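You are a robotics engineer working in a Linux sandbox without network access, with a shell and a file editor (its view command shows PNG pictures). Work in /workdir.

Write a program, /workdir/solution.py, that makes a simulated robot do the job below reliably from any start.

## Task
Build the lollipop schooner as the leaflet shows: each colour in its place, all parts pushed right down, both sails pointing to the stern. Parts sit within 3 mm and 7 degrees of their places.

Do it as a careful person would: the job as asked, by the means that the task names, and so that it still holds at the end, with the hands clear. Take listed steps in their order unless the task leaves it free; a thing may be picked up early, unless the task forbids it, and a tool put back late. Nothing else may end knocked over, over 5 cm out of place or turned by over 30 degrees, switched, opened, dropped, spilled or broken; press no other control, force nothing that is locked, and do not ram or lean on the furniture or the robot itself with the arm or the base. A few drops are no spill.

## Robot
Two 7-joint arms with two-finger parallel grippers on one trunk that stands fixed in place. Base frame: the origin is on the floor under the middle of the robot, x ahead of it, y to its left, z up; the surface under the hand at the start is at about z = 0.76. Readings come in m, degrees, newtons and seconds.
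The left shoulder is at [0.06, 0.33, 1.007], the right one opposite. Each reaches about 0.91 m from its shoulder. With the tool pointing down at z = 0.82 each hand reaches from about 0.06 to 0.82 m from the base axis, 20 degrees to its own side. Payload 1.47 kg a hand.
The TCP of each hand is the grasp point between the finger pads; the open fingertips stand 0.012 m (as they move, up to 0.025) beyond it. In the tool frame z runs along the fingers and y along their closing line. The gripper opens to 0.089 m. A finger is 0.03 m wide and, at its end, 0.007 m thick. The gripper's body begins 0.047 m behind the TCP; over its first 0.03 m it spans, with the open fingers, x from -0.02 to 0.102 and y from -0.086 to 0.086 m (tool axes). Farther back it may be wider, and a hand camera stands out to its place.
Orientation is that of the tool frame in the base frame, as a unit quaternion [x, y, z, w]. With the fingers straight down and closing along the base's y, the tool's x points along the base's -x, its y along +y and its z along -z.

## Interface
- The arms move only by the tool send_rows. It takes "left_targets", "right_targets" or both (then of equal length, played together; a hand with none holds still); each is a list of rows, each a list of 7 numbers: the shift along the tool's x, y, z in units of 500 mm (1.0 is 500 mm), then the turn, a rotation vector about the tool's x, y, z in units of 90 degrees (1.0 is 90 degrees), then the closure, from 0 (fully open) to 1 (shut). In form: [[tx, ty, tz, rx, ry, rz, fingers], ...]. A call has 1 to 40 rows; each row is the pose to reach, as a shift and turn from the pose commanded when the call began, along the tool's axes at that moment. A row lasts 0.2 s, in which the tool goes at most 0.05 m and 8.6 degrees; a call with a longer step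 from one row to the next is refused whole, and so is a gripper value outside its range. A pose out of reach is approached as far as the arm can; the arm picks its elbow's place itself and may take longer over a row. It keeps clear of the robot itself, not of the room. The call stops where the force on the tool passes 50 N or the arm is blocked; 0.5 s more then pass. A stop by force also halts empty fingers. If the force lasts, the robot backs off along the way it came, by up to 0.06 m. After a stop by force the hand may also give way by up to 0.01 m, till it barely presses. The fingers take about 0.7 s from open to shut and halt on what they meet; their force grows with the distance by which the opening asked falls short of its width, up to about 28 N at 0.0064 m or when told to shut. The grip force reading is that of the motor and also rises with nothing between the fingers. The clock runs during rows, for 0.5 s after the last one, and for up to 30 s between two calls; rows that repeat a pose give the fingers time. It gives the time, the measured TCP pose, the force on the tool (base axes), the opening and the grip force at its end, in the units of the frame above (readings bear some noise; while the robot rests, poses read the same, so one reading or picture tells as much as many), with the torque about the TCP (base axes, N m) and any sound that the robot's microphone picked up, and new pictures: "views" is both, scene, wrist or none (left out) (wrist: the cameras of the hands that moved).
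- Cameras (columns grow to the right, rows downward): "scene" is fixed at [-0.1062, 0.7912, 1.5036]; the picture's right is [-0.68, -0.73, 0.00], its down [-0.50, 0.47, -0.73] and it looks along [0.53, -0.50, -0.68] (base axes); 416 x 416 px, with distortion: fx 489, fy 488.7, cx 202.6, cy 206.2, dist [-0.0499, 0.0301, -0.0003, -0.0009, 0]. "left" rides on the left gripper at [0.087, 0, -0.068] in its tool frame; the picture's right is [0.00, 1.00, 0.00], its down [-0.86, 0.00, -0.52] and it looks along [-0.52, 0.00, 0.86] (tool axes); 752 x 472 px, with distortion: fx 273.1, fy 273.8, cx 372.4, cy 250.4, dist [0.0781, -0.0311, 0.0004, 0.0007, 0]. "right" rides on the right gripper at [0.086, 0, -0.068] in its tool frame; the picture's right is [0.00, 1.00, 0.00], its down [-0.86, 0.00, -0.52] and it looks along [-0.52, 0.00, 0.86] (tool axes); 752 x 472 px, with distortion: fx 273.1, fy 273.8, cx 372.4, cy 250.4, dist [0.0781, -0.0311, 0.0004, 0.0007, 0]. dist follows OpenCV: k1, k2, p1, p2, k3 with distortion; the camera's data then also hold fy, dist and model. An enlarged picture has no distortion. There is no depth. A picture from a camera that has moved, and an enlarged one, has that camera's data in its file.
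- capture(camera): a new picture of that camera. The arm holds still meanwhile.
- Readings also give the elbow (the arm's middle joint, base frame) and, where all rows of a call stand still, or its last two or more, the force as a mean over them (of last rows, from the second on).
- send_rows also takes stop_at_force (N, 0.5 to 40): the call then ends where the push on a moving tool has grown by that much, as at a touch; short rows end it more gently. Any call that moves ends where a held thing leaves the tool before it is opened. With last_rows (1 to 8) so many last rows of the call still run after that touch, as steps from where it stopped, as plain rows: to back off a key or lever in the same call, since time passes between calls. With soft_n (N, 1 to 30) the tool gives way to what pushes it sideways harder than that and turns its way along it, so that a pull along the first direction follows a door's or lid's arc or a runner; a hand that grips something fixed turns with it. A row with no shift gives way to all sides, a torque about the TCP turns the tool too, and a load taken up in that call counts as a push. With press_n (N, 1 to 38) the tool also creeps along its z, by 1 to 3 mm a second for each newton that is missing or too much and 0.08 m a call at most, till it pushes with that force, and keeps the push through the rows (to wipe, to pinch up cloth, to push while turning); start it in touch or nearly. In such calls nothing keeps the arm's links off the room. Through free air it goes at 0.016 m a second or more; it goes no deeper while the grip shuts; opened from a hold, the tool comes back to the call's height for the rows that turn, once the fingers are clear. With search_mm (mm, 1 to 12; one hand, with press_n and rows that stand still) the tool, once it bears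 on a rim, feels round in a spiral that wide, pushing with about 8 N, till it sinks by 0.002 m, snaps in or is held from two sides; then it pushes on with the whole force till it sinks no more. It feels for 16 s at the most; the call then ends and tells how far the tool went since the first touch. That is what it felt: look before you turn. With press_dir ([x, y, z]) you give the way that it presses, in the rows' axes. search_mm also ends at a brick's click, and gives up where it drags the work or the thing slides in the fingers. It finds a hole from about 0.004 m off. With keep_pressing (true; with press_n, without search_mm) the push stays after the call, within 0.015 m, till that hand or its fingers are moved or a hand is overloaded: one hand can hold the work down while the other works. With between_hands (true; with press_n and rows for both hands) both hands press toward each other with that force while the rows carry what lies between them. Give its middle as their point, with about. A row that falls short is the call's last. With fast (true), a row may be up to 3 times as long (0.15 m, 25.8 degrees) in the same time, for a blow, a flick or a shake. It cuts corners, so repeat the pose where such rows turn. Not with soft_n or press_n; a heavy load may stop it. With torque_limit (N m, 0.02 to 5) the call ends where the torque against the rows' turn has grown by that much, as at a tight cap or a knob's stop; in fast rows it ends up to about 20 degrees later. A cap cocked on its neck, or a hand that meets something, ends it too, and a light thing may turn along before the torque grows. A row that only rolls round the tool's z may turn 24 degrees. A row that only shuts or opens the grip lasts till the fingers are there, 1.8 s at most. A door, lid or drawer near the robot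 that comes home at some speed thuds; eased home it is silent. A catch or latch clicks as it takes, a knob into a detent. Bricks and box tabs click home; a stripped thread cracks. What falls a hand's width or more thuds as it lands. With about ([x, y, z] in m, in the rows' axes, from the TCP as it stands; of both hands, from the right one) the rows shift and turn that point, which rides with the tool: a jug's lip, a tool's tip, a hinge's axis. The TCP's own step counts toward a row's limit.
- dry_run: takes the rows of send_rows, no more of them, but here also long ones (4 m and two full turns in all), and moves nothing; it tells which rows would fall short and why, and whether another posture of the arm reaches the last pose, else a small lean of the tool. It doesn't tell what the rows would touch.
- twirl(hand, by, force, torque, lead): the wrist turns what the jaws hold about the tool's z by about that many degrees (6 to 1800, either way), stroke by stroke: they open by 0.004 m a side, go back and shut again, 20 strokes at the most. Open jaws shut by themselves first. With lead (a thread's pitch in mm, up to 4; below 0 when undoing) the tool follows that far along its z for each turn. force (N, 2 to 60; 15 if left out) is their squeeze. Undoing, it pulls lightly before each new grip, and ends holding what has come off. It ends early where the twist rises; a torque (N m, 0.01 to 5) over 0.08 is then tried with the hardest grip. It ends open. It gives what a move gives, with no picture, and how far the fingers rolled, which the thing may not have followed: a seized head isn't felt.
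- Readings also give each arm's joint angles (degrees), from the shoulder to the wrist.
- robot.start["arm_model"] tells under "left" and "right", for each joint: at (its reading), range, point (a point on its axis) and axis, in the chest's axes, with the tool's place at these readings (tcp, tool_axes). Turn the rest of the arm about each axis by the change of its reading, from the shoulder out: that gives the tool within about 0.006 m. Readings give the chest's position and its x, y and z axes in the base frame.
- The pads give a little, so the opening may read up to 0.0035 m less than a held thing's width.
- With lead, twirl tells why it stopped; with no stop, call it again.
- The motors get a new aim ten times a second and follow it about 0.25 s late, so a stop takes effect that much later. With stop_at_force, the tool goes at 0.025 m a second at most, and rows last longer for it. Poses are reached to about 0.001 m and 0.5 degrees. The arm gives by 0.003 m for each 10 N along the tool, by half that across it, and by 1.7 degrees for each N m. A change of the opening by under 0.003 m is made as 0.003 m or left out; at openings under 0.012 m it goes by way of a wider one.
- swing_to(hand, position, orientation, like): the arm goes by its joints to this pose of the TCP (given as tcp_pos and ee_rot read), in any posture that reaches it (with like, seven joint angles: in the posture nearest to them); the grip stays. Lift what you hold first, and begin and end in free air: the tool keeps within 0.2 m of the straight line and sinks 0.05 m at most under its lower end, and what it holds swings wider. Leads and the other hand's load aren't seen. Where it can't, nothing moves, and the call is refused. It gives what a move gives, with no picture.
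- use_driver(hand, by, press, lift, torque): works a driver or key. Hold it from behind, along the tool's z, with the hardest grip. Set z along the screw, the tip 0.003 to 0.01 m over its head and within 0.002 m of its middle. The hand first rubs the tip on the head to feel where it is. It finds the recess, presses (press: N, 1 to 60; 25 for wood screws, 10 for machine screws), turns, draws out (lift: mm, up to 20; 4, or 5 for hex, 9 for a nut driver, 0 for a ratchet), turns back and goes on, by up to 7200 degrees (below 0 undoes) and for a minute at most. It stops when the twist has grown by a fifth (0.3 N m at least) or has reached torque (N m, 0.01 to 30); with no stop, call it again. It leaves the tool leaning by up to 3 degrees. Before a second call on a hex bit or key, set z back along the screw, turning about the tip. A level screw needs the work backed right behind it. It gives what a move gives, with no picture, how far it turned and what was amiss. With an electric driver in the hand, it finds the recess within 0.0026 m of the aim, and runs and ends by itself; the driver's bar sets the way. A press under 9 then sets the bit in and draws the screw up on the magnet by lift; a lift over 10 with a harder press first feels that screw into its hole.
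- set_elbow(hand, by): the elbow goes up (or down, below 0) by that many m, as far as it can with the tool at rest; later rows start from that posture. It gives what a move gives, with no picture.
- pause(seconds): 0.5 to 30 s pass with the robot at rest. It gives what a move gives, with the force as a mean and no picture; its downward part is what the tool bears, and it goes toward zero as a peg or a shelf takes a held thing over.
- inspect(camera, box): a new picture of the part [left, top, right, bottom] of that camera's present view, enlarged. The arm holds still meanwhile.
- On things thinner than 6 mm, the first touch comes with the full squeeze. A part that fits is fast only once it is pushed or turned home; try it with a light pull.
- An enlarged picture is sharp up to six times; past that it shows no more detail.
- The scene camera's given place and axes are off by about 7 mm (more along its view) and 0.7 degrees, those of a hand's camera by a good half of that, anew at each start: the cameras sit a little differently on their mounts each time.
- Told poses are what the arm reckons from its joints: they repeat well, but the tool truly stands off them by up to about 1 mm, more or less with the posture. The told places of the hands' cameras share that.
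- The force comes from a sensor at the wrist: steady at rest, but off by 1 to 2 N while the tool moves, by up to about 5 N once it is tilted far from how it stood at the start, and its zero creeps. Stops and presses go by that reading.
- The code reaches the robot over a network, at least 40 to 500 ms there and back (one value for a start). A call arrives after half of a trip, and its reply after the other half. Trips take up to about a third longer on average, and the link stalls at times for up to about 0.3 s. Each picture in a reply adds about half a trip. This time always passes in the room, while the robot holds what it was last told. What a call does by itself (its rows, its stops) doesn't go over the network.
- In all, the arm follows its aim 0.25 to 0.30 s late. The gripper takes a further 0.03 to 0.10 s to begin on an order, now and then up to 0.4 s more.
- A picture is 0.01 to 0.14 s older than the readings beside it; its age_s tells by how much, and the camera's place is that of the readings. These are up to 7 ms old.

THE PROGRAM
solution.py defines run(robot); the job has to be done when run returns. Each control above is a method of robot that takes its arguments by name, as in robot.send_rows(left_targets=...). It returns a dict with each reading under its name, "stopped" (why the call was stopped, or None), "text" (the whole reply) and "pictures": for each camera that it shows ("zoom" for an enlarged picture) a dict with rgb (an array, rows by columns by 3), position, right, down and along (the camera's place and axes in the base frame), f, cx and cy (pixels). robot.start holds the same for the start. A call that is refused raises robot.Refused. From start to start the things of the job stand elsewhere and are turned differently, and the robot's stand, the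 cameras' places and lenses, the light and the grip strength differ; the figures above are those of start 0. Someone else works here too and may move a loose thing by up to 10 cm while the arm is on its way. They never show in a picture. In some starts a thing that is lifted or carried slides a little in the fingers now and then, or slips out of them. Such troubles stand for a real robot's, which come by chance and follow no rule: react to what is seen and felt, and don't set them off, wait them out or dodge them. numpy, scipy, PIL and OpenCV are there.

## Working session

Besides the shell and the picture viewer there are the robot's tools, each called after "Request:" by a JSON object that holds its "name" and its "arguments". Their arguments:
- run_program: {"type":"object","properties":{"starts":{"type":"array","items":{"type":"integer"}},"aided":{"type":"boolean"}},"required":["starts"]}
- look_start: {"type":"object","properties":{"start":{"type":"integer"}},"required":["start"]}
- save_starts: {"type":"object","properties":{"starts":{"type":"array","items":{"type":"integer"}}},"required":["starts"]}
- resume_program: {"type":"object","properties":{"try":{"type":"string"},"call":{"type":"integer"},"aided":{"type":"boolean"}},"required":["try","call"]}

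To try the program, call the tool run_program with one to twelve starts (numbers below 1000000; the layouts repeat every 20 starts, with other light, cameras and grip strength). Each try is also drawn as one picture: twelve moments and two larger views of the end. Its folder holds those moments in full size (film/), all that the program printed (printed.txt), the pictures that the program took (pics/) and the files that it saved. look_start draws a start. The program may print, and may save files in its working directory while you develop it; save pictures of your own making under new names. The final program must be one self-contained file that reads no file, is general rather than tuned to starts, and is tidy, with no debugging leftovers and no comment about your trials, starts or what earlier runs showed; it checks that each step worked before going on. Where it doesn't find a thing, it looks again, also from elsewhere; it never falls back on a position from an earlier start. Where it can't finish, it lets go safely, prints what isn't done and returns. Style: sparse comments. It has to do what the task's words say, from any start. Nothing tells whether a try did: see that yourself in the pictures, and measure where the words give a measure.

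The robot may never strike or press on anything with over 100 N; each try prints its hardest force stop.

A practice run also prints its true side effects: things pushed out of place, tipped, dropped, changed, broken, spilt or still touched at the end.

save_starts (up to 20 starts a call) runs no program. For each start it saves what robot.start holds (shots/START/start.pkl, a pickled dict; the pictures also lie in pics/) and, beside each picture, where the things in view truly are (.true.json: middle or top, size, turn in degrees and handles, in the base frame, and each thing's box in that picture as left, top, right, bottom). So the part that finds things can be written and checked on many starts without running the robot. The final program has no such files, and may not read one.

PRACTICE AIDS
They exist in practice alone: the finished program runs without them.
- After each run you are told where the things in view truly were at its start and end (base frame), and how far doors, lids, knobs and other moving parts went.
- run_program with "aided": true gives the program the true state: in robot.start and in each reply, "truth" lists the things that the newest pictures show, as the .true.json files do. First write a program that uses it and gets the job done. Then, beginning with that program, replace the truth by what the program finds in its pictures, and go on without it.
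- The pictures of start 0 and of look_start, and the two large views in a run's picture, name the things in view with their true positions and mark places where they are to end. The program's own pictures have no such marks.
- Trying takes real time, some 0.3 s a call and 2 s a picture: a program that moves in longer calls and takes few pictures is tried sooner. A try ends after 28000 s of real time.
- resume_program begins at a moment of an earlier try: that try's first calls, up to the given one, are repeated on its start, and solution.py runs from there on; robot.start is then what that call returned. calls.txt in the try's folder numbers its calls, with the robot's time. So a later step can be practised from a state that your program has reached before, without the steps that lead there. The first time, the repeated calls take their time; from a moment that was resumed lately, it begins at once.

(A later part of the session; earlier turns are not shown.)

```bash
cd /workdir; cat src/a_math.py src/b_kin.py src/c_shapes.py
```

```text
import functools
import itertools

import cv2
import numpy as np
from scipy.linalg import block_diag
from scipy.spatial import ConvexHull
from scipy.spatial.transform import Rotation

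MM = 0.001
X, Y, Z = np.eye(3)
inv, norm = np.linalg.inv, np.linalg.norm
RNG = np.random.default_rng(0)


class Trouble(Exception):
    pass


# ---------------------------------------------------------------- poses

def unit(v):
    v = np.asarray(v, float)
    return v / np.maximum(norm(v, axis=-1, keepdims=True), 1e-12)


def pose(p=(0, 0, 0), R=None):
    T = np.eye(4)
    T[:3, 3] = p
    if R is not None:
        T[:3, :3] = R
    return T


def turn(axis, degrees):
    return pose(R=Rotation.from_rotvec(unit(axis) * np.radians(degrees)).as_matrix())


def twist(v):
    return pose(v[:3], cv2.Rodrigues(np.array(v[3:6], float))[0])


def apply(T, points):
    """The points under a pose, or under each of a stack of poses."""
    shift = T[:3, 3] if T.ndim == 2 else T[:, None, :3, 3]
    return np.asarray(points, float) @ T[..., :3, :3].swapaxes(-1, -2) + shift


def shifted(T, d):
    return pose(T[:3, 3] + d, T[:3, :3])


def backed(T, distance):
    return shifted(T, -distance * T[:3, 2])


def frame(p, z, y):
    z = unit(z)
    y = unit(y - z * np.dot(y, z))
    return pose(p, np.column_stack([np.cross(y, z), y, z]))


def rotvec(R):
    return Rotation.from_matrix(R).as_rotvec()


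def angle(a, b):
    return np.degrees(np.arccos(np.clip((unit(a) * unit(b)).sum(-1), -1, 1)))


def gap(A, B):
    """Distance (m) and turn (degrees) between two poses."""
    return norm(A[:3, 3] - B[:3, 3]), np.degrees(norm(rotvec(A[:3, :3].T @ B[:3, :3])))


def blend(A, B, t):
    w = rotvec(A[:3, :3].T @ B[:3, :3])
    return pose(A[:3, 3] + t * (B[:3, 3] - A[:3, 3]), A[:3, :3] @ Rotation.from_rotvec(w * t).as_matrix())


def heading(v):
    return np.degrees(np.arctan2(v[1], v[0]))


def level(degrees, rise=0):
    a, b = np.radians([degrees, rise])
    return np.array([np.cos(a) * np.cos(b), np.sin(a) * np.cos(b), np.sin(b)])


def aligning(a, b):
    """The smallest turn that takes direction a to direction b."""
    axis = np.cross(a, b)
    if norm(axis) < 1e-9:
        axis = np.cross(a, [0.6, 0.64, 0.48])
    return turn(axis, angle(a, b))


def about(point, T):
    return pose(point) @ T @ pose(-np.asarray(point))


# ---------------------------------------------------------------- arm kinematics

def spins(axis, a):
    """Rotation matrices about the y (1) or z (2) axis."""
    R = np.zeros(a.shape + (3, 3))
    i, j = (axis + 1) % 3, (axis + 2) % 3
    R[..., axis, axis] = 1
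    R[..., i, i] = R[..., j, j] = np.cos(a)
    R[..., j, i] = np.sin(a)
    R[..., i, j] = -R[..., j, i]
    return R


def wrap(a):
    return (a + np.pi) % (2 * np.pi) - np.pi


class Chain:
    """A seven-joint arm whose axes alternate between z and y when all joints are at zero."""

    def __init__(self, model, chest):
        self.at = np.radians(model['at'])
        self.lo, self.hi = np.radians(model['range']).T
        self.points = apply(chest, model['point'])
        self.axes = unit(np.array(model['axis']) @ chest[:3, :3].T)
        self.tool = chest @ pose(model['tcp'], Rotation.from_matrix(np.array(model['tool_axes']).T).as_matrix())
        self.skews = [np.cross(np.eye(3), a) for a in self.axes]
        T, points, axes = (a[0] for a in self.forward(np.zeros(7)))
        self.signs = np.sign(axes.sum(1))
        self.shoulder, self.rest = points[1], T[:3, :3]
        self.upper, self.lower, self.hand = points[3] - points[1], points[5] - points[3], T[:3, 3] - points[5]

    def forward(self, q):
        """Tool poses, joint points and joint axes for postures q (n, 7)."""
        q = np.atleast_2d(q) - self.at
        R, t = np.broadcast_to(np.eye(3), (len(q), 3, 3)), np.zeros((len(q), 3))
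        points, axes = np.empty((len(q), 7, 3)), np.empty((len(q), 7, 3))
        for i, K in enumerate(self.skews):
            points[:, i], axes[:, i] = R @ self.points[i] + t, R @ self.axes[i]
            R = R @ (np.eye(3) + np.sin(q[:, i, None, None]) * K + (1 - np.cos(q[:, i, None, None])) * (K @ K))
            t = points[:, i] - R @ self.points[i]
        T = np.zeros((len(q), 4, 4))
        T[:, :3, :3], T[:, :3, 3], T[:, 3, 3] = R @ self.tool[:3, :3], R @ self.tool[:3, 3] + t, 1
        return T, points, axes

    def track(self, targets, q, steps=12):
        """Postures near q that reach the targets, and whether they do."""
        q = np.array(q, float)
        for k in range(steps + 1):
            T, points, axes = self.forward(q)
            D = targets[:, :3, :3] @ T[:, :3, :3].transpose(0, 2, 1)
            e = np.hstack([targets[:, :3, 3] - T[:, :3, 3], 0.3 * Rotation.from_matrix(D).as_rotvec()])
            size = norm(e, axis=1)
            if k == steps or size.max() < 1e-4:
                return q, size < 1e-3
            J = np.concatenate([np.cross(axes, T[:, None, :3, 3] - points), 0.3 * axes], 2)
            e *= np.minimum(1, 0.15 / np.maximum(size, 1e-9))[:, None]
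            A = J.transpose(0, 2, 1) @ J + 2e-4 * np.eye(6)
            q = np.clip(q + (J @ np.linalg.solve(A, e[..., None]))[..., 0], self.lo, self.hi)

    def postures(self, T, step=5):
        """The postures that reach T, sampled over the last joint, with their strain, easiest first."""
        q7 = np.radians(np.arange(-170, 170.1, step))
        R6 = T[:3, :3] @ self.rest.T @ spins(2, -q7)
        w = T[:3, 3] - R6 @ self.hand - self.shoulder
        a, b = norm(self.upper), norm(self.lower)
        bend = ((w * w).sum(1) - a * a - b * b) / (2 * a * b)
        ok = np.abs(bend) < 1
        q7, R6, w, bend = q7[ok], R6[ok], w[ok], np.arccos(bend[ok])
        q4 = bend + np.arctan2(self.upper[0], self.upper[2]) - np.arctan2(self.lower[0], self.lower[2])
        R4, n = spins(1, q4), unit(w)
        v = self.upper + R4 @ self.lower
        base = spins(2, np.arctan2(n[:, 1], n[:, 0])) @ spins(1, np.arccos(n[:, 2]) - np.arctan2(v[:, 0], v[:, 2]))
        a5, a6 = (base @ R4)[:, :, 2], R6[:, :, 1]
        C = (a5 * n).sum(1) * (a6 * n).sum(1)
        A, B = (a5 * a6).sum(1) - C, (np.cross(n, a5) * a6).sum(1)
        c = -C / np.maximum(np.hypot(A, B), 1e-9)
        k = np.tile(np.flatnonzero(np.abs(c) < 1), 2)
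        if not len(k):
            return np.zeros((0, 7)), np.zeros(0)
        swivel = wrap(np.arctan2(B, A)[k] + np.repeat([1, -1], len(k) // 2) * np.arccos(c[k]))
        R3 = Rotation.from_rotvec(n[k] * swivel[:, None]).as_matrix() @ base[k]
        W = (R3 @ R4[k]).transpose(0, 2, 1) @ R6[k]
        q = np.column_stack([np.arctan2(R3[:, 1, 2], R3[:, 0, 2]), np.arccos(np.clip(R3[:, 2, 2], -1, 1)),
                             np.arctan2(R3[:, 2, 1], -R3[:, 2, 0]), q4[k], np.arctan2(-W[:, 0, 1], W[:, 1, 1]),
                             np.arctan2(-W[:, 2, 0], W[:, 2, 2]), q7[k]])
        other = np.column_stack([wrap(q[:, 0] + np.pi), -q[:, 1], wrap(q[:, 2] + np.pi), q[:, 3:]])
        q, swivel = np.vstack([q, other]) * self.signs, np.tile(swivel, 2)
        strain = self.strain(q) + (swivel / 0.9) ** 2
        order = np.argsort(strain)
        order = order[strain[order] < 8]
        return q[order], strain[order]

    def strain(self, q):
        room = np.degrees(np.minimum(q - self.lo, self.hi - q))
        room[:, [3, 5]] = np.minimum(room[:, [3, 5]], np.degrees(q[:, [3, 5]]) - [28, 5])
        cost = (np.maximum(0, 1 - room / 35) ** 2).sum(1) * 3 + 0.15 * (q[:, 2] ** 2 + 0.3 * q[:, 4] ** 2)
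        return np.where(room.min(1) < 8, np.inf, cost)


# ---------------------------------------------------------------- shapes (millimetres)

ANY, RED, TEAL, YELLOW, BLUE, WHITE, BROWN, WOOD, NAVY, DARK, CLOTH = range(11)


def bounds(points):
    middle = (points.min(0) + points.max(0)) / 2
    return middle, points.max(0) - middle, norm(points - middle, axis=1).max()


def outside(points, solid):
    """Distance from the solid's bounding box."""
    excess = np.maximum(np.abs(points - solid.middle) - solid.half, 0)
    return np.sqrt(np.einsum('ij,ij->i', excess, excess))


class Piece:
    """A convex solid of one colour. The edges of a rough piece are not used for fitting."""

    def __init__(self, points, colour, rough=False):
        points = np.array(points, float) * MM
        self.hull = hull = ConvexHull(points)
        self.colour, self.rough = colour, rough
        self.corners = points[hull.vertices]
        self.planes = np.unique(hull.equations.round(7), axis=0)
        self.middle, self.half, self.radius = bounds(self.corners)

    def depth(self, points):
        return (points @ self.planes[:, :3].T + self.planes[:, 3]).max(1)

    def edges(self, spacing):
        """Rows of point, tangent and the normals of the two faces that meet there."""
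        hull, rows = self.hull, []
        for i, (face, neighbours) in enumerate(zip(hull.simplices, hull.neighbors)):
            for k, j in enumerate(neighbours):
                n0, n1 = hull.equations[i, :3], hull.equations[j, :3]
                if i < j and n0 @ n1 < 0.99999:
                    a, b = hull.points[np.delete(face, k)]
                    n = int(norm(b - a) / spacing) + 1
                    t = (np.arange(n)[:, None] + 0.5) / n
                    rows.append(np.hstack([a + t * (b - a), np.tile(np.r_[unit(b - a), n0, n1], (n, 1))]))
        return np.vstack(rows)

    def skin(self, spacing, rng):
        """Rows of point and normal, about `spacing` apart."""
        tri = self.hull.points[self.hull.simplices]
        area = np.cumsum(norm(np.cross(tri[:, 1] - tri[:, 0], tri[:, 2] - tri[:, 0]), axis=1) / 2)
        k = np.searchsorted(area, np.arange(rng.random() * spacing ** 2, area[-1], spacing ** 2))
        return np.hstack([(rng.dirichlet([1, 1, 1], len(k))[..., None] * tri[k]).sum(1), self.hull.equations[k, :3]])


def thin_out(points, cell):
    return np.unique(np.floor(points / cell).astype(int), axis=0, return_index=True)[1]


class Shape:
    def __init__(self, pieces, grain=2.0, round_=False):
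        self.pieces, self.grain, self.round = pieces, grain * MM, round_
        self.corners = np.vstack([p.corners for p in pieces])
        self.middle, self.half, self.radius = bounds(self.corners)

    def edges(self):
        return np.vstack([p.edges(min(self.grain, 4 * MM) / 2) for p in self.pieces if not p.rough])

    def skin(self):
        """Rows of point, normal and colour on the outer surface."""
        rng, rows = np.random.default_rng(0), []
        for piece in self.pieces:
            s = piece.skin(self.grain, rng)
            for other in self.pieces:
                if other is not piece and len(s):
                    s = s[other.depth(s[:, :3] + 2e-5 * s[:, 3:]) > 0]
            rows.append(np.column_stack([s, np.full(len(s), piece.colour)]))
        return np.vstack(rows)

    def cloud(self):
        spacing = max(2.5 * MM, self.grain / 3)
        points = np.vstack([self.corners] + [p.edges(spacing)[:, :3] for p in self.pieces])
        return points[thin_out(points, spacing)]

    def distance(self, points, limit):
        """A lower bound, between 0 and `limit`, of each point's distance."""
        flat = points.reshape(-1, 3)
        result = np.full(len(flat), float(limit))
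        near = np.flatnonzero(outside(flat, self) < limit)
        flat = flat[near]
        for piece in self.pieces if len(near) else []:
            d = outside(flat, piece)
            k = np.flatnonzero(d < limit)
            if len(k):
                result[near[k]] = np.minimum(result[near[k]], np.maximum(d[k], piece.depth(flat[k])))
        return result.reshape(points.shape[:-1])

    def cast(self, origin, rays, far, colour):
        """Shortens the rays (`far`) that hit this shape and notes the colour; returns which they are."""
        def passing(index, middle, radius):
            along = rays[index] @ (middle - origin)
            return index[(np.sum((middle - origin) ** 2) - along ** 2 < radius ** 2) & (along - radius < far[index])]

        hits = np.zeros(len(rays), bool)
        near = passing(np.arange(len(rays)), self.middle, self.radius)
        for piece in self.pieces if len(near) else []:
            k = passing(near, piece.middle, piece.radius)
            if len(k):
                slope = rays[k] @ piece.planes[:, :3].T + 1e-12
                t = -(piece.planes[:, :3] @ origin + piece.planes[:, 3]) / slope
                enter, leave = np.where(slope < 0, t, -9).max(1), np.where(slope > 0, t, 9).min(1)
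                ok = (enter < leave) & (enter > 0.005) & (enter < far[k])
                far[k[ok]], colour[k[ok]], hits[k[ok]] = enter[ok], piece.colour, True
        return hits


def box(xs, ys, zs):
    return list(itertools.product(xs, ys, zs))


def lathe(profile, x=0, y=0, sides=24):
    a = np.arange(sides) * 2 * np.pi / sides
    grow = 2 / (1 + np.cos(np.pi / sides))
    return [(x + grow * r * np.cos(t), y + grow * r * np.sin(t), z) for r, z in profile for t in a]


def rod(r, z0, z1, x=0, y=0, sides=24):
    return lathe([(r, z0), (r, z1)], x, y, sides)


def plate(outline, half):
    return [(x, y, z) for x, z in outline for y in (-half, half)]


def bevelled(xs, ys, zs, r):
    inner = [(a + r, b - r) for a, b in (xs, ys, zs)]
    return box(xs, inner[1], inner[2]) + box(inner[0], ys, inner[2]) + box(inner[0], inner[1], zs)


def hole(r, x, y, z):
    return Piece(rod(r, z - 0.3, z + 0.04, x, y, 20), DARK)


# The hull's frame: origin on the deck at the main mast's hole, x to the bow.
DECK = 50
HOLES = [(-110, 0, 3.9), (0, 0, 4.9), (102, 0, 4.9), (22, 33, 2.4), (22, -33, 2.4), (70, 33, 2.4), (70, -33, 2.4)]


def hull_shape():
    outline = [(-124, 34), (-86, 44), (-26, 50), (34, 50), (84, 45), (124, 32.5), (174, 2)]

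    def ring(z, k=1.0, j=1.0):
        return [(25 + j * (x - 25), s * k * y, z) for x, y in outline for s in (-1, 1)]

    pieces = [Piece(ring(0) + ring(-2.5), WOOD), Piece(ring(-2.5) + ring(-29, 0.97, 0.99), NAVY, True),
              Piece(ring(-29, 0.97, 0.99) + ring(-DECK, 0.72, 0.88), RED, True)]
    pieces += [Piece(rod(4, 0, 9, x), WOOD, True) for x in (-72, -46)]
    return Shape(pieces + [hole(r, x, y, 0) for x, y, r in HOLES], 7)


def rudder_shape():
    return Shape([Piece(bevelled((-25, 13), (-7, 7), (0, 16), 1), RED),
                  Piece(plate([(-17, 0.5), (-25, 0.5), (-41, -22), (-41, -38), (-17, -38)], 3), RED),
                  Piece(lathe([(3.5, 0.5), (3.5, -17), (2, -18.5)]), WOOD)])


def cabin_shape():
    pieces = [Piece(box((-25, 25), (-19, 19), (0, 22)), WHITE), Piece(bevelled((-27, 27), (-21, 21), (22, 26), 0.5), BROWN),
              Piece(lathe([(7.5, 26), (7.5, 33), (5.5, 35)]), BROWN)]
    for x in (-14, 0, 14):
        pieces.append(Piece([(x + a, z, 11.5 + b) for a, b, z in rod(4.6, -19.3, 19.3, sides=16)], NAVY))
    return Shape(pieces, 3)


def buoy_shape():
    section = [(9.5, 2), (11.5, 0), (18, 0), (20, 2), (20, 10), (18, 12), (11.5, 12), (9.5, 10)]
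    cuts = np.add.outer(np.arange(0, 360, 90), [-15.7, 0, 15.7, 30.4, 45, 59.6]).ravel()
    return Shape([Piece([r * level(a) + z * Z for r, z in section for a in ends], RED if k % 6 < 2 else WHITE)
                  for k, ends in enumerate(zip(cuts, np.roll(cuts, -1)))])


def mast_shape():
    return Shape([Piece(lathe([(3, -23), (4.5, -21), (4.5, 0)]), WOOD, True), Piece(lathe([(8, 0), (8, 44), (7, 45)]), BROWN),
                  Piece(lathe([(5, 45), (5, 148.5), (3.5, 150)]), BROWN),
                  Piece(lathe([(3, 150), (3, 162.5), (0.8, 165)]), YELLOW)], 3, True)


def lollipop_shape(colour):
    def zone(a, b, n):
        return lathe([(13.03 * np.cos(t), 13.03 * np.sin(t)) for t in np.radians(np.linspace(a, b, n))])

    return Shape([Piece(zone(19, 88, 7), colour), Piece(zone(-19, 19, 4), WHITE), Piece(zone(-88, -19, 7), colour),
                  Piece(lathe([(2, -12), (2, -64), (1.2, -65)], sides=16), WHITE)], round_=True)


def sail_shape(foot, colour, stripe):
    def strip(z0, z1):
        rear = np.interp([z0, z1], [7, 98], [-foot, -13])
        return [(-8.5, z0), (-8.5, z1), (rear[0], z0), (rear[1], z1)]

    pieces = [Piece(rod(9, 0, 50), colour), Piece(rod(5.5, -0.04, 50.04), ANY),
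              Piece(plate(strip(7, 98) + strip(0, 7), 1.5), colour)]
    return Shape(pieces + [Piece(plate(strip(z, z + 9.5), 1.7), stripe) for z in (16.5, 36.5, 56.5)], 3.5)


def pennant_shape(colour):
    return Shape([Piece(lathe([(7, 0), (7, 19), (5, 21)]), colour),
                  Piece(plate([(-6.5, 1.5), (-6.5, 19), (-40, 11.5), (-40, 10.5)], 1), colour)], 1.5)


def board_shape(fittings):
    return Shape([Piece(box((-120, 120), (-135, 135), (-9, 0)), WOOD)] + fittings, 9)


def lollipop_board():
    pieces = [Piece(box((58, 92), (-113, 113), (0, 27)), WOOD), Piece(box((-65, -25), (-117, -82), (0, 42)), WOOD)]
    return board_shape(pieces + [hole(2.4, 75, y, 27) for y in (-90, -30, 30, 90)] + [hole(3.9, -45, -95, 42)])


def rigging_board():
    pieces = [Piece(box((-88, -52), (-75, 39), (0, 27)), WOOD)] + [hole(4.9, -70, y, 27) for y in (19, -56)]
    pieces += [Piece(rod(5, 0, 36, x, -100, 12), WOOD, True) for x in (10, 75)]
    return board_shape(pieces + [Piece(rod(2.5, 0, 15, x, 60, 12), WOOD, True) for x in (10, 75)])


def tip_reach(width):
    """How far the fingertips stand beyond the TCP."""
    return (np.sqrt(55 ** 2 - (width / MM / 2 - 8.9) ** 2) - 31.2) * MM


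@functools.lru_cache(256)
def hand_shape(width):
    w, tip = width / MM / 2, tip_reach(width) / MM
    rough = [box((-23, 23), (-49, 49), (-46,)) + box((-39, 39), (-53, 53), (-150,)),
             lathe([(44, -150), (54, -180), (50, -250)], sides=8), box((-57, -30), (-19, 19), (-122, -77)),
             box((70, 112), (-17, 17), (-100, -60)), box((30, 40), (-10, 10), (-135, -105)) + box((80, 95), (-10, 10), (-98, -80))]
    pieces = [Piece(points, ANY, True) for points in rough]
    for s in (-1, 1):
        pieces += [Piece(box((-15.5, 15.5), (s * (w + 2), s * (w + 7)), (tip - 41, tip)), DARK),
                   Piece(box((-15, 15), (s * w, s * (w + 2)), (tip - 39, tip - 0.7)), DARK),
                   Piece(box((-9, 9), (s * (w + 7), s * (w + 14)), (tip - 42, tip - 12)), DARK, True),
                   Piece(box((-16, 16), (s * (w + 2), s * (w + 19)), (tip - 40,))
                         + box((-16, 16), (s * (10 + w / 2), s * (w + 48)), (-50, -72)), DARK, True)]
    return Shape(pieces, 3)


@functools.cache
def ball_shape(radius):
    profile = [(radius / MM * np.cos(t), radius / MM * np.sin(t)) for t in np.radians([-80, -40, 0, 40, 80])]
    return Shape([Piece(lathe(profile, sides=8), ANY, True)], 40)


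SHAPES = {
    'hull': hull_shape(), 'lollipop board': lollipop_board(), 'rigging board': rigging_board(),
    'rudder': rudder_shape(), 'cabin': cabin_shape(), 'lifebuoy': buoy_shape(), 'mast': mast_shape(),
    'red lollipop': lollipop_shape(RED), 'teal lollipop': lollipop_shape(TEAL),
    'white sail': sail_shape(92, WHITE, NAVY), 'red sail': sail_shape(72, RED, WHITE),
    'blue pennant': pennant_shape(BLUE), 'yellow pennant': pennant_shape(YELLOW)}

SEATS = {
    'hull': [],
    'lollipop board': [('lollipop', (75, y, 68)) for y in (-90, -30, 30, 90)] + [('rudder', (-45, -95, 42))],
    'rigging board': [('mast', (-70, y, 27)) for y in (19, -56)] + [('sail', (x, -100, 0)) for x in (10, 75)]}


class Thing:
    def __init__(self, kind, T, shape=None):
        self.kind, self.T, self.shape = kind, T, shape or SHAPES[kind]

    @property
    def middle(self):
        return apply(self.T, self.shape.middle)

    def distance(self, points, limit):
        return self.shape.distance(apply(inv(self.T), points), limit)

    def cast(self, origin, rays, far, colour):
        return self.shape.cast(apply(inv(self.T), origin), rays @ self.T[:3, :3], far, colour)


def clearance(shape, poses, things, limit=0.02):
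    """For each pose of the shape, how near it comes to the things."""
    best, middles = np.full(len(poses), limit), apply(poses, [shape.middle])[:, 0]
    for thing in things:
        k = np.flatnonzero((norm(middles - thing.middle, axis=1) < shape.radius + thing.shape.radius + limit) & (best > 0))
        if len(k):
            D = inv(thing.T) @ poses[k]
            best[k] = np.minimum.reduce([best[k], thing.shape.distance(apply(D, shape.corners), limit).min(1),
                                         shape.distance(apply(inv(D), thing.shape.cloud), limit).min(1)])
    return best
```

```bash
cd /workdir; cat src/d_vision.py src/e_room.py src/g_find.py
```

```text
# ---------------------------------------------------------------- pictures

# Colour; then, in hundredths, a weight and the means, spreads and correlations of log(R/G), log(B/G) and log(brightness).
PALETTE = [
    (RED, 47, 113, -18, 539, 28, 8, 15, -60, -37, 17), (RED, 33, 147, -26, 511, 14, 13, 23, 35, -26, -10),
    (RED, 19, 118, -35, 484, 24, 18, 34, 0, -15, 12), (TEAL, 67, -99, 5, 487, 26, 6, 26, -47, -10, -4),
    (TEAL, 25, -88, 5, 544, 28, 6, 13, -40, -1, -9), (TEAL, 7, -57, -8, 429, 23, 11, 29, -72, -4, 9),
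    (YELLOW, 40, 36, -140, 530, 9, 32, 16, -55, -51, 4), (YELLOW, 39, 47, -128, 480, 9, 34, 25, -47, -43, 3),
    (YELLOW, 21, 10, -97, 554, 11, 49, 6, -77, -32, 19), (BLUE, 54, -55, 38, 506, 14, 8, 25, -68, 14, -41),
    (BLUE, 25, -53, 22, 556, 15, 13, 6, -70, 6, -14), (BLUE, 21, -29, 28, 429, 19, 14, 34, -89, -22, 21),
    (WHITE, 67, 6, -7, 545, 6, 7, 13, -71, -57, 54), (WHITE, 25, 12, -13, 510, 6, 7, 20, -57, -10, 10),
    (WHITE, 9, 24, -27, 469, 8, 10, 25, -63, -7, 7), (BROWN, 67, 64, -66, 483, 10, 16, 36, -50, -62, 2),
    (BROWN, 28, 42, -32, 494, 17, 15, 35, -90, -66, 51), (BROWN, 5, 28, -59, 555, 14, 17, 6, -77, -19, 3),
    (WOOD, 70, 29, -52, 524, 6, 9, 19, -73, -35, 22), (WOOD, 25, 13, -38, 551, 9, 12, 8, -74, -39, 25),
    (WOOD, 5, 34, -48, 439, 14, 22, 31, -87, 36, -48), (NAVY, 55, 5, 24, 437, 15, 25, 60, -86, -77, 60),
    (NAVY, 26, 36, -18, 432, 8, 9, 32, -25, -68, -2), (NAVY, 19, -40, 73, 442, 16, 7, 14, -84, -43, 37),
    (DARK, 55, 11, -8, 380, 7, 7, 72, -34, -20, -19), (DARK, 31, 50, -70, 384, 9, 17, 36, -51, -48, 2),
    (DARK, 13, 43, 1, 281, 36, 39, 37, -66, 26, -13), (CLOTH, 86, -108, 64, 480, 16, 6, 27, -17, -24, -36),
    (CLOTH, 11, -102, 57, 531, 15, 9, 14, -11, 15, -43), (CLOTH, 3, -15, 23, 437, 28, 30, 75, -87, 53, -70)]


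def colour_table():
    """For each RGB cell, how likely each colour is."""
    c = np.log(np.indices((64, 64, 64)).reshape(3, -1).T * 4 + 8.0)
    features = np.column_stack([c[:, 0] - c[:, 1], c[:, 2] - c[:, 1], c.max(1)])
    table = np.zeros((len(c), CLOTH + 1), np.float32)
    table[:, ANY] = 0.01
    for colour, *numbers in PALETTE:
        weight, mean, sigma, (xy, xz, yz) = np.split(np.array(numbers) / 100, [1, 4, 7])
        C = np.array([[1, xy, xz], [xy, 1, yz], [xz, yz, 1]]) * np.outer(sigma, sigma) * 1.2
        d = features - mean
        table[:, colour] += weight * (1 + (d @ inv(C) * d).sum(1) / 8) ** -5.5 / np.sqrt(np.linalg.det(C)) / 16
    return table / table.sum(1, keepdims=True)


COLOURS = colour_table()


def camera_pose(picture):
    axes = np.column_stack([picture['right'], picture['down'], picture['along']])
    return pose(picture['position'], Rotation.from_matrix(axes).as_matrix())


def lens_of(picture):
    """Camera matrix and distortion."""
    f, fy = picture['f'], picture.get('fy', picture['f'])
    K = np.array([[f, 0, picture['cx'] - 0.5], [0, fy, picture['cy'] - 0.5], [0, 0, 1]])
    return K, np.array(picture.get('dist', np.zeros(5)), float)


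def sample(image, uv):
    shape, count = uv.shape[:-1], uv.size // 2
    uv = np.resize(uv.astype(np.float32), (count // 1000 + 1, 1000, 2))
    values = cv2.remap(image, uv, None, cv2.INTER_LINEAR, borderMode=cv2.BORDER_REPLICATE)
    return values.reshape(-1, *image.shape[2:])[:count].reshape(shape + image.shape[2:])


class Camera:
    """A pinhole camera that sees a little less than the real one, and the robot's parts before it."""

    def __init__(self, picture, T, hands=()):
        self.T, self.hands = T, list(hands)
        K, dist = lens_of(picture)
        self.f, self.centre = K.diagonal()[:2] * (1.05 if dist.any() else 1), K[:2, 2]
        self.size = np.array(np.shape(picture['rgb'])[1::-1])

    @property
    def eye(self):
        return self.T[:3, 3]

    def project(self, points):
        """Pixels of world points, and their depths."""
        v = (points - self.eye) @ self.T[:3, :3]
        return v[..., :2] / np.maximum(v[..., 2:], 1e-3) * self.f + self.centre, v[..., 2]

    def rays(self, uv):
        p = (np.reshape(uv, (-1, 2)) - self.centre) / self.f
        return unit(np.column_stack([p, np.ones(len(p))])) @ self.T[:3, :3].T

    def inside(self, uv, margin=2):
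        return ((uv > margin) & (uv < self.size - 1 - margin)).all(-1)

    def cast(self, rays, things):
        """Distance, colour and index of the thing that each ray meets."""
        far, colour, which = np.full(len(rays), 9.0), np.zeros(len(rays), int), np.full(len(rays), -1)
        for i, thing in enumerate(list(things) + self.hands):
            which[thing.cast(self.eye, rays, far, colour)] = i
        return far, colour, which

    def sees(self, points, things, margin=25):
        """Which of the points are in the picture and not hidden."""
        uv, depth = self.project(points)
        far = self.cast(unit(points - self.eye), things)[0]
        return self.inside(uv, margin) & (depth > 0.04) & (far > norm(points - self.eye, axis=1) - 2 * MM)


class View(Camera):
    def __init__(self, picture, T, hands, arm):
        super().__init__(picture, T, hands)
        self.arm = arm
        K, dist = lens_of(picture)
        plain = np.vstack([np.column_stack([np.diag(self.f), self.centre]), Z])
        maps = cv2.initUndistortRectifyMap(K, dist, None, plain, self.size.tolist(), cv2.CV_32FC1)
        rgb = cv2.remap(np.asarray(picture['rgb'], np.float32), *maps, cv2.INTER_CUBIC, borderMode=cv2.BORDER_REPLICATE)
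        self.rgb = cv2.GaussianBlur(rgb, (0, 0), 0.6)

    def cells(self, rgb):
        """Rows of COLOURS, once the camera's colour cast is taken out."""
        c = np.clip(np.maximum(rgb * self.arm.balance, 4 * rgb - 765), 0, 255).astype(np.int32) >> 2
        return (c[..., 0] << 12) + (c[..., 1] << 6) + c[..., 2]


def outline(thing, view, scene, count=260):
    """The thing's visible colour edges: points in its frame, picture normals and the colours either side."""
    E = thing.shape.edges
    to_eye = unit(apply(inv(thing.T), view.eye) - E[:, :3])
    a, b = (E[:, 6:9] * to_eye).sum(1), (E[:, 9:] * to_eye).sum(1)
    E = E[np.maximum(a, b) > 0]
    a, b = a[np.maximum(a, b) > 0], b[np.maximum(a, b) > 0]
    E = E[(a * b < 0) | ((E[:, 6:9] * E[:, 9:]).sum(1) < 0.6)]
    points = apply(thing.T, E[:, :3])
    uv, depth = view.project(points)
    along = view.project(points + 1e-4 * E[:, 3:6] @ thing.T[:3, :3].T)[0] - uv
    ok = view.inside(uv, 4) & (depth > 0.02)
    if not ok.any():
        return np.zeros((0, 3)), np.zeros((0, 2)), np.zeros((0, 2), int)
    E, points, uv, normal = E[ok], points[ok], uv[ok], unit(along[ok])[:, ::-1] * [1, -1]
    k = thin_out(uv, 2.0)
    E, points, uv, normal = E[k], points[k], uv[k], normal[k]
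    reach = norm(points - view.eye, axis=1)
    things = [thing] + [t for t in scene if t is not thing]
    offsets = np.array([-1.6, -0.4, 0.4, 1.6])[:, None, None]
    far, colour, which = (v.reshape(4, -1) for v in view.cast(view.rays(uv + offsets * normal), things))
    own = (which == 0) & (np.abs(far - reach) < 0.004)
    hidden = (which > 0) & (far < reach - 0.001)
    ok = ((own[1] | own[2]) & ~hidden.any(0) & (colour[1] != colour[2])
          & (colour[0] == colour[1]) & (colour[2] == colour[3]))
    k = np.flatnonzero(ok)
    k = k[np.unique(np.linspace(0, len(k) - 1, min(count, len(k))).astype(int))]
    return E[k, :3], normal[k], colour[1:3, k].T


def edge_candidates(view, uv, normal, colours, reach):
    """For each search line, the offsets (px) and merits of the three likeliest edges."""
    s = np.arange(-reach - 3, reach + 4)
    line = uv[:, None] + s[None, :, None] * normal[:, None]
    side = normal[:, None, ::-1] * [1, -1]
    rgb = (sample(view.rgb, line) + sample(view.rgb, line + side) + sample(view.rgb, line - side)) / 3
    slope = norm(rgb[:, 2:] - rgb[:, :-2], axis=2)
    before, here, after = slope[:, 1:-3], slope[:, 2:-2], slope[:, 3:-1]
    offset = s[3:-3] + np.clip(0.5 * (after - before) / np.maximum(2 * here - before - after, 1e-3), -0.5, 0.5)
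    cells = view.cells(rgb)
    A, B = (COLOURS[cells, colours[:, k, None]] * (colours[:, k, None] != ANY) for k in (0, 1))

    def match(mine, theirs, known, a, b):
        mine, theirs = np.maximum(mine[:, a], mine[:, b]), np.minimum(theirs[:, a], theirs[:, b])
        return 0.1 + 0.9 * np.maximum(mine, (1 - theirs) * np.where(known, 0.35, 1)[:, None])

    merit = match(A, B, colours[:, 0] != ANY, np.s_[:-6], np.s_[1:-5]) * match(B, A, colours[:, 1] != ANY, np.s_[6:], np.s_[5:-1])
    contrast = here / (rgb[:, 3:-3].max(2) + 40)
    merit *= (here >= before) * (here > after) * contrast ** 2 / (contrast ** 2 + 0.1 ** 2) * view.inside(line[:, 3:-3])
    best = np.argsort(-merit, axis=1)[:, :3]
    return np.take_along_axis(offset, best, 1), np.take_along_axis(merit, best, 1)


def spread(shift, degrees, axes=None):
    """Information matrix of a pose that is known to `shift` mm and `degrees`, along and about the axes."""
    sigma = np.r_[np.broadcast_to(shift, 3) * MM, np.radians(np.broadcast_to(degrees, 3))]
    R = np.kron(np.eye(2), np.eye(3) if axes is None else axes[:3, :3])
    return R @ np.diag(sigma ** -2.0) @ R.T


def fit(priors, views, scene, ranges=(4, 2, 1), mounts=None):
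    """Moves the things (keys of `priors`) till their edges meet those in the views.

    All views but the first may shift a little as well, and so may the cameras on the arms in `mounts`.
    Sets each thing's support and covariance.
    """
    things, arms = list(priors), list(mounts or {})
    movers = things + list(views[1:])
    slack = [spread(0.6, 0.08) if view.arm is views[0].arm else spread(1.5, 0.2) for view in views[1:]]
    prior = block_diag(*priors.values(), *slack, *[mounts[arm] for arm in arms])
    scene = things + [t for t in scene if t not in priors]
    total = np.zeros(len(prior))
    for span in ranges:
        rows = [(np.zeros((1, len(prior))), np.zeros((1, 3)), np.zeros((1, 3)), np.ones(1), np.full(1, -1))]
        for (v, view), (i, thing) in itertools.product(enumerate(views), enumerate(things)):
            points, normal, colours = outline(thing, view, scene)
            if len(points) < 6:
                continue
            points = apply(thing.T, points)
            uv, depth = view.project(points)
            g = np.stack([((view.project(points + 1e-4 * e)[0] - uv) * normal).sum(1) / 1e-4 for e in np.eye(3)], 1)
            J = np.zeros((len(points), len(prior) // 6, 6))
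            J[:, i] = np.hstack([g, np.cross(points - thing.middle, g)])
            own = -np.hstack([g, np.cross(points - view.eye, g)])
            if v:
                J[:, len(things) + v - 1] = own
            if view.arm in arms:
                J[:, len(movers) + arms.index(view.arm)] = own @ np.kron(np.eye(2), view.T[:3, :3])
            reach = int(np.clip(span * MM * view.f[0] / np.median(depth), 3, 45))
            offsets, merits = edge_candidates(view, uv, normal, colours, reach)
            rows.append((J.reshape(len(J), -1), offsets, merits, np.full(len(J), reach), np.full(len(J), i)))
        J, offsets, merits, reach, owner = (np.concatenate(c) for c in zip(*rows))
        step = np.zeros(len(prior))
        for share in (0.6, 0.6, 0.45, 0.3, 0.3, 0.2, 0.15, 0.1):
            sigma = np.maximum(share * reach, 0.9)
            w = merits * np.exp(-0.5 * ((offsets - (J @ step)[:, None]) / sigma[:, None]) ** 2)
            held = w.sum(1) / (w.sum(1) + 0.12)
            aim = (w * offsets).sum(1) / (w.sum(1) + 1e-9)
            weight = held / (4 * sigma)
            H = J.T @ (J * weight[:, None]) + prior
            step = np.linalg.solve(H, J.T @ (weight * aim) - prior @ total)
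        total += step
        steps = [twist(s) for s in step.reshape(-1, 6)]
        for mover, D in zip(movers, steps):
            mover.T = about(mover.middle if mover in things else mover.eye, D) @ mover.T
        for arm, D in zip(arms, steps[len(movers):]):
            arm.mount = arm.mount @ D
            for view in views:
                view.T = view.T @ D if view.arm is arm else view.T
    covariance = inv(H)
    for i, thing in enumerate(things):
        thing.lines = int((owner == i).sum())
        thing.support = held[owner == i].sum() / max(thing.lines, 1)
        thing.covariance = covariance[6 * i:6 * i + 6, 6 * i:6 * i + 6]


# ---------------------------------------------------------------- the room

CELL, CORNER, GRID = 0.004, np.array([0.1, -0.75]), np.array([225, 450])


class Room:
    """The table, the things of the job and the clutter around them."""

    def __init__(self):
        self.table, self.front = 0.76, 0.0
        self.things = []
        self.inside = np.full(GRID, 0.15)

    def depth(self, points):
        """How far inside the clutter's outline the points lie."""
        cell = np.clip(((points[..., :2] - CORNER) / CELL).astype(int), 0, GRID - 1)
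        return self.inside[cell[..., 0], cell[..., 1]]

    def ground(self, points):
        """Distance from the table and from the clutter, which is taken to rise steeply from where it begins."""
        inside, height = self.depth(points), points[..., 2] - self.table
        top = 0.28 + 4 * np.maximum(inside - 0.15, 0)
        return np.minimum(height, np.maximum((height - 0.02 - 2.5 * inside) / 2.7, height - top))

    def clearance(self, shape, poses, things, limit=0.02):
        best = np.clip(self.ground(apply(poses, shape.corners)).min(1), 0, limit)
        k = np.flatnonzero(best > 0)
        best[k] = np.minimum(best[k], clearance(shape, poses[k], things, limit))
        return best

    def find(self, kind):
        return [t for t in self.things if t.kind == kind]


class Relief:
    """The height of the hull and the boards round a place, with their holes and without their pins."""

    def __init__(self, room, things, centre, radius):
        self.corner, self.count = centre[:2] - radius, int(radius / MM)
        eye, z = np.r_[centre[:2], 8.0], np.full((self.count,) * 2, room.table)
        rays = unit(np.dstack([self.corner + 2 * MM * (np.indices(z.shape).transpose(1, 2, 0) + 0.5), z]) - eye).reshape(-1, 3)
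        far, colour = (room.table - eye[2]) / rays[:, 2], np.zeros(len(rays), int)
        for thing in (t for t in things if t.kind in SEATS):
            thing.cast(eye, rays, far, colour)
        top = cv2.morphologyEx((eye[2] + far * rays[:, 2]).reshape(z.shape), cv2.MORPH_OPEN, np.ones((7, 7)))
        holes = cv2.dilate((colour == DARK).reshape(z.shape).astype(np.uint8), np.ones((3, 3)))
        self.top = np.maximum(cv2.erode(top, np.ones((2, 2))) - 0.025 * holes, room.table)

    def height_over(self, points):
        cell = np.clip(((points[..., :2] - self.corner) / (2 * MM)).astype(int), 0, self.count - 1)
        return points[..., 2] - self.top[cell[..., 0], cell[..., 1]]


# ---------------------------------------------------------------- finding the hull, the boards and the clutter

def plan_points(z):
    xy = CORNER + CELL * (np.indices(GRID).transpose(1, 2, 0) + 0.5)
    return np.dstack([xy, np.full(GRID, z)])


def plan_colours(view, z, things=()):
    """How likely each colour is over the plan at height z; all zero where the view doesn't show it."""
    points = plan_points(z)
    seen = view.sees(points.reshape(-1, 3), things, 2).reshape(GRID)
    seen = cv2.erode(seen.astype(np.uint8), np.ones((3, 3)))
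    return COLOURS[view.cells(sample(view.rgb, view.project(points)[0]))] * seen[..., None]


def front_edge(views, table):
    cloth = np.max([plan_colours(v, table)[..., [CLOTH, BLUE]].sum(2) for v in views], 0) > 0.5
    cloth = cv2.morphologyEx(cloth.astype(np.uint8), cv2.MORPH_OPEN, np.ones((3, 3)))
    return CORNER[0] + CELL * np.median(cloth.argmax(0)[cloth.any(0)])


def match_outline(views, kind, z, front, taken):
    """The level pose at which the thing's wooden top best stands out from the cloth, and how well (0 to 1)."""
    colours = np.array([plan_colours(v, z) for v in views])
    colours = colours.sum(0) / np.maximum(colours.sum((0, 3)), 0.5)[..., None]
    wood, cloth = colours[..., [WOOD, BROWN]].sum(2), colours[..., [CLOTH, BLUE, NAVY]].sum(2)
    points = plan_points(z)
    wood[points[..., 0] < front - 0.015] = 0
    for thing in taken:
        wood[thing.distance(plan_points(thing.T[2, 3]), 0.01) < 0.004] = 0
    image = np.pad(wood - cloth, 50).astype(np.float32)
    corners, best = SHAPES[kind].pieces[0].corners, (-np.inf,)
    for degrees in range(0, 360 if kind == 'hull' else 180, 3):
        polygon = cv2.convexHull((apply(turn(Z, degrees), corners)[:, 1::-1] * 16 / CELL + 800).astype(np.int32))
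        top = cv2.fillConvexPoly(np.zeros((101, 101), np.float32), polygon, 1, shift=4)
        rim, around = top - cv2.erode(top, np.ones((11, 11))), cv2.dilate(top, np.ones((9, 9))) - top
        template = 0.25 * top / top.sum() + 0.35 * rim / rim.sum() - 0.4 * around / around.sum()
        _, score, _, (j, i) = cv2.minMaxLoc(cv2.matchTemplate(image, template, cv2.TM_CCORR))
        best = max(best, (score, i, j, degrees))
    score, i, j, degrees = best
    return pose(points[i, j]) @ turn(Z, degrees), score


def balance_colours(arm, views, things):
    """Sets the gains that give the wood its usual colour in this arm's pictures."""
    ratios = []
    for view in (v for v in views if v.arm is arm):
        uv = np.mgrid[3:view.size[0]:6, 3:view.size[1]:6].reshape(2, -1).T
        rgb = sample(view.rgb, uv[view.cast(view.rays(uv), things)[1] == WOOD]) + 1
        ratios += list((rgb / rgb[:, 1:2])[rgb.max(1) < 235])
    if len(ratios) > 100:
        arm.balance = (np.array([1.33, 1, 0.59]) / np.median(ratios, 0)).astype(np.float32)


def map_clutter(room, views):
    """Clutter is whatever covers the cloth, apart from the things of the job and specks."""
    def disc(radius):
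        return cv2.getStructuringElement(cv2.MORPH_ELLIPSE, (2 * radius + 1,) * 2)

    points = plan_points(room.table)
    free = np.max([plan_colours(v, room.table, room.things)[..., [CLOTH, BLUE]].sum(2) for v in views], 0) > 0.7
    near = np.min([thing.distance(points + 0.004 * Z, 0.05) for thing in room.things], 0)
    free = cv2.morphologyEx((free | (near < 0.014) | (points[..., 0] < room.front + 0.02)).astype(np.uint8), cv2.MORPH_OPEN, disc(2))
    labels = cv2.connectedComponents(free, connectivity=4)[1]
    clutter = cv2.morphologyEx((labels != labels[0, 0]).astype(np.uint8), cv2.MORPH_OPEN, disc(5))
    room.inside = CELL * (cv2.distanceTransform(clutter, cv2.DIST_L2, 5) - cv2.distanceTransform(1 - clutter, cv2.DIST_L2, 5))
```

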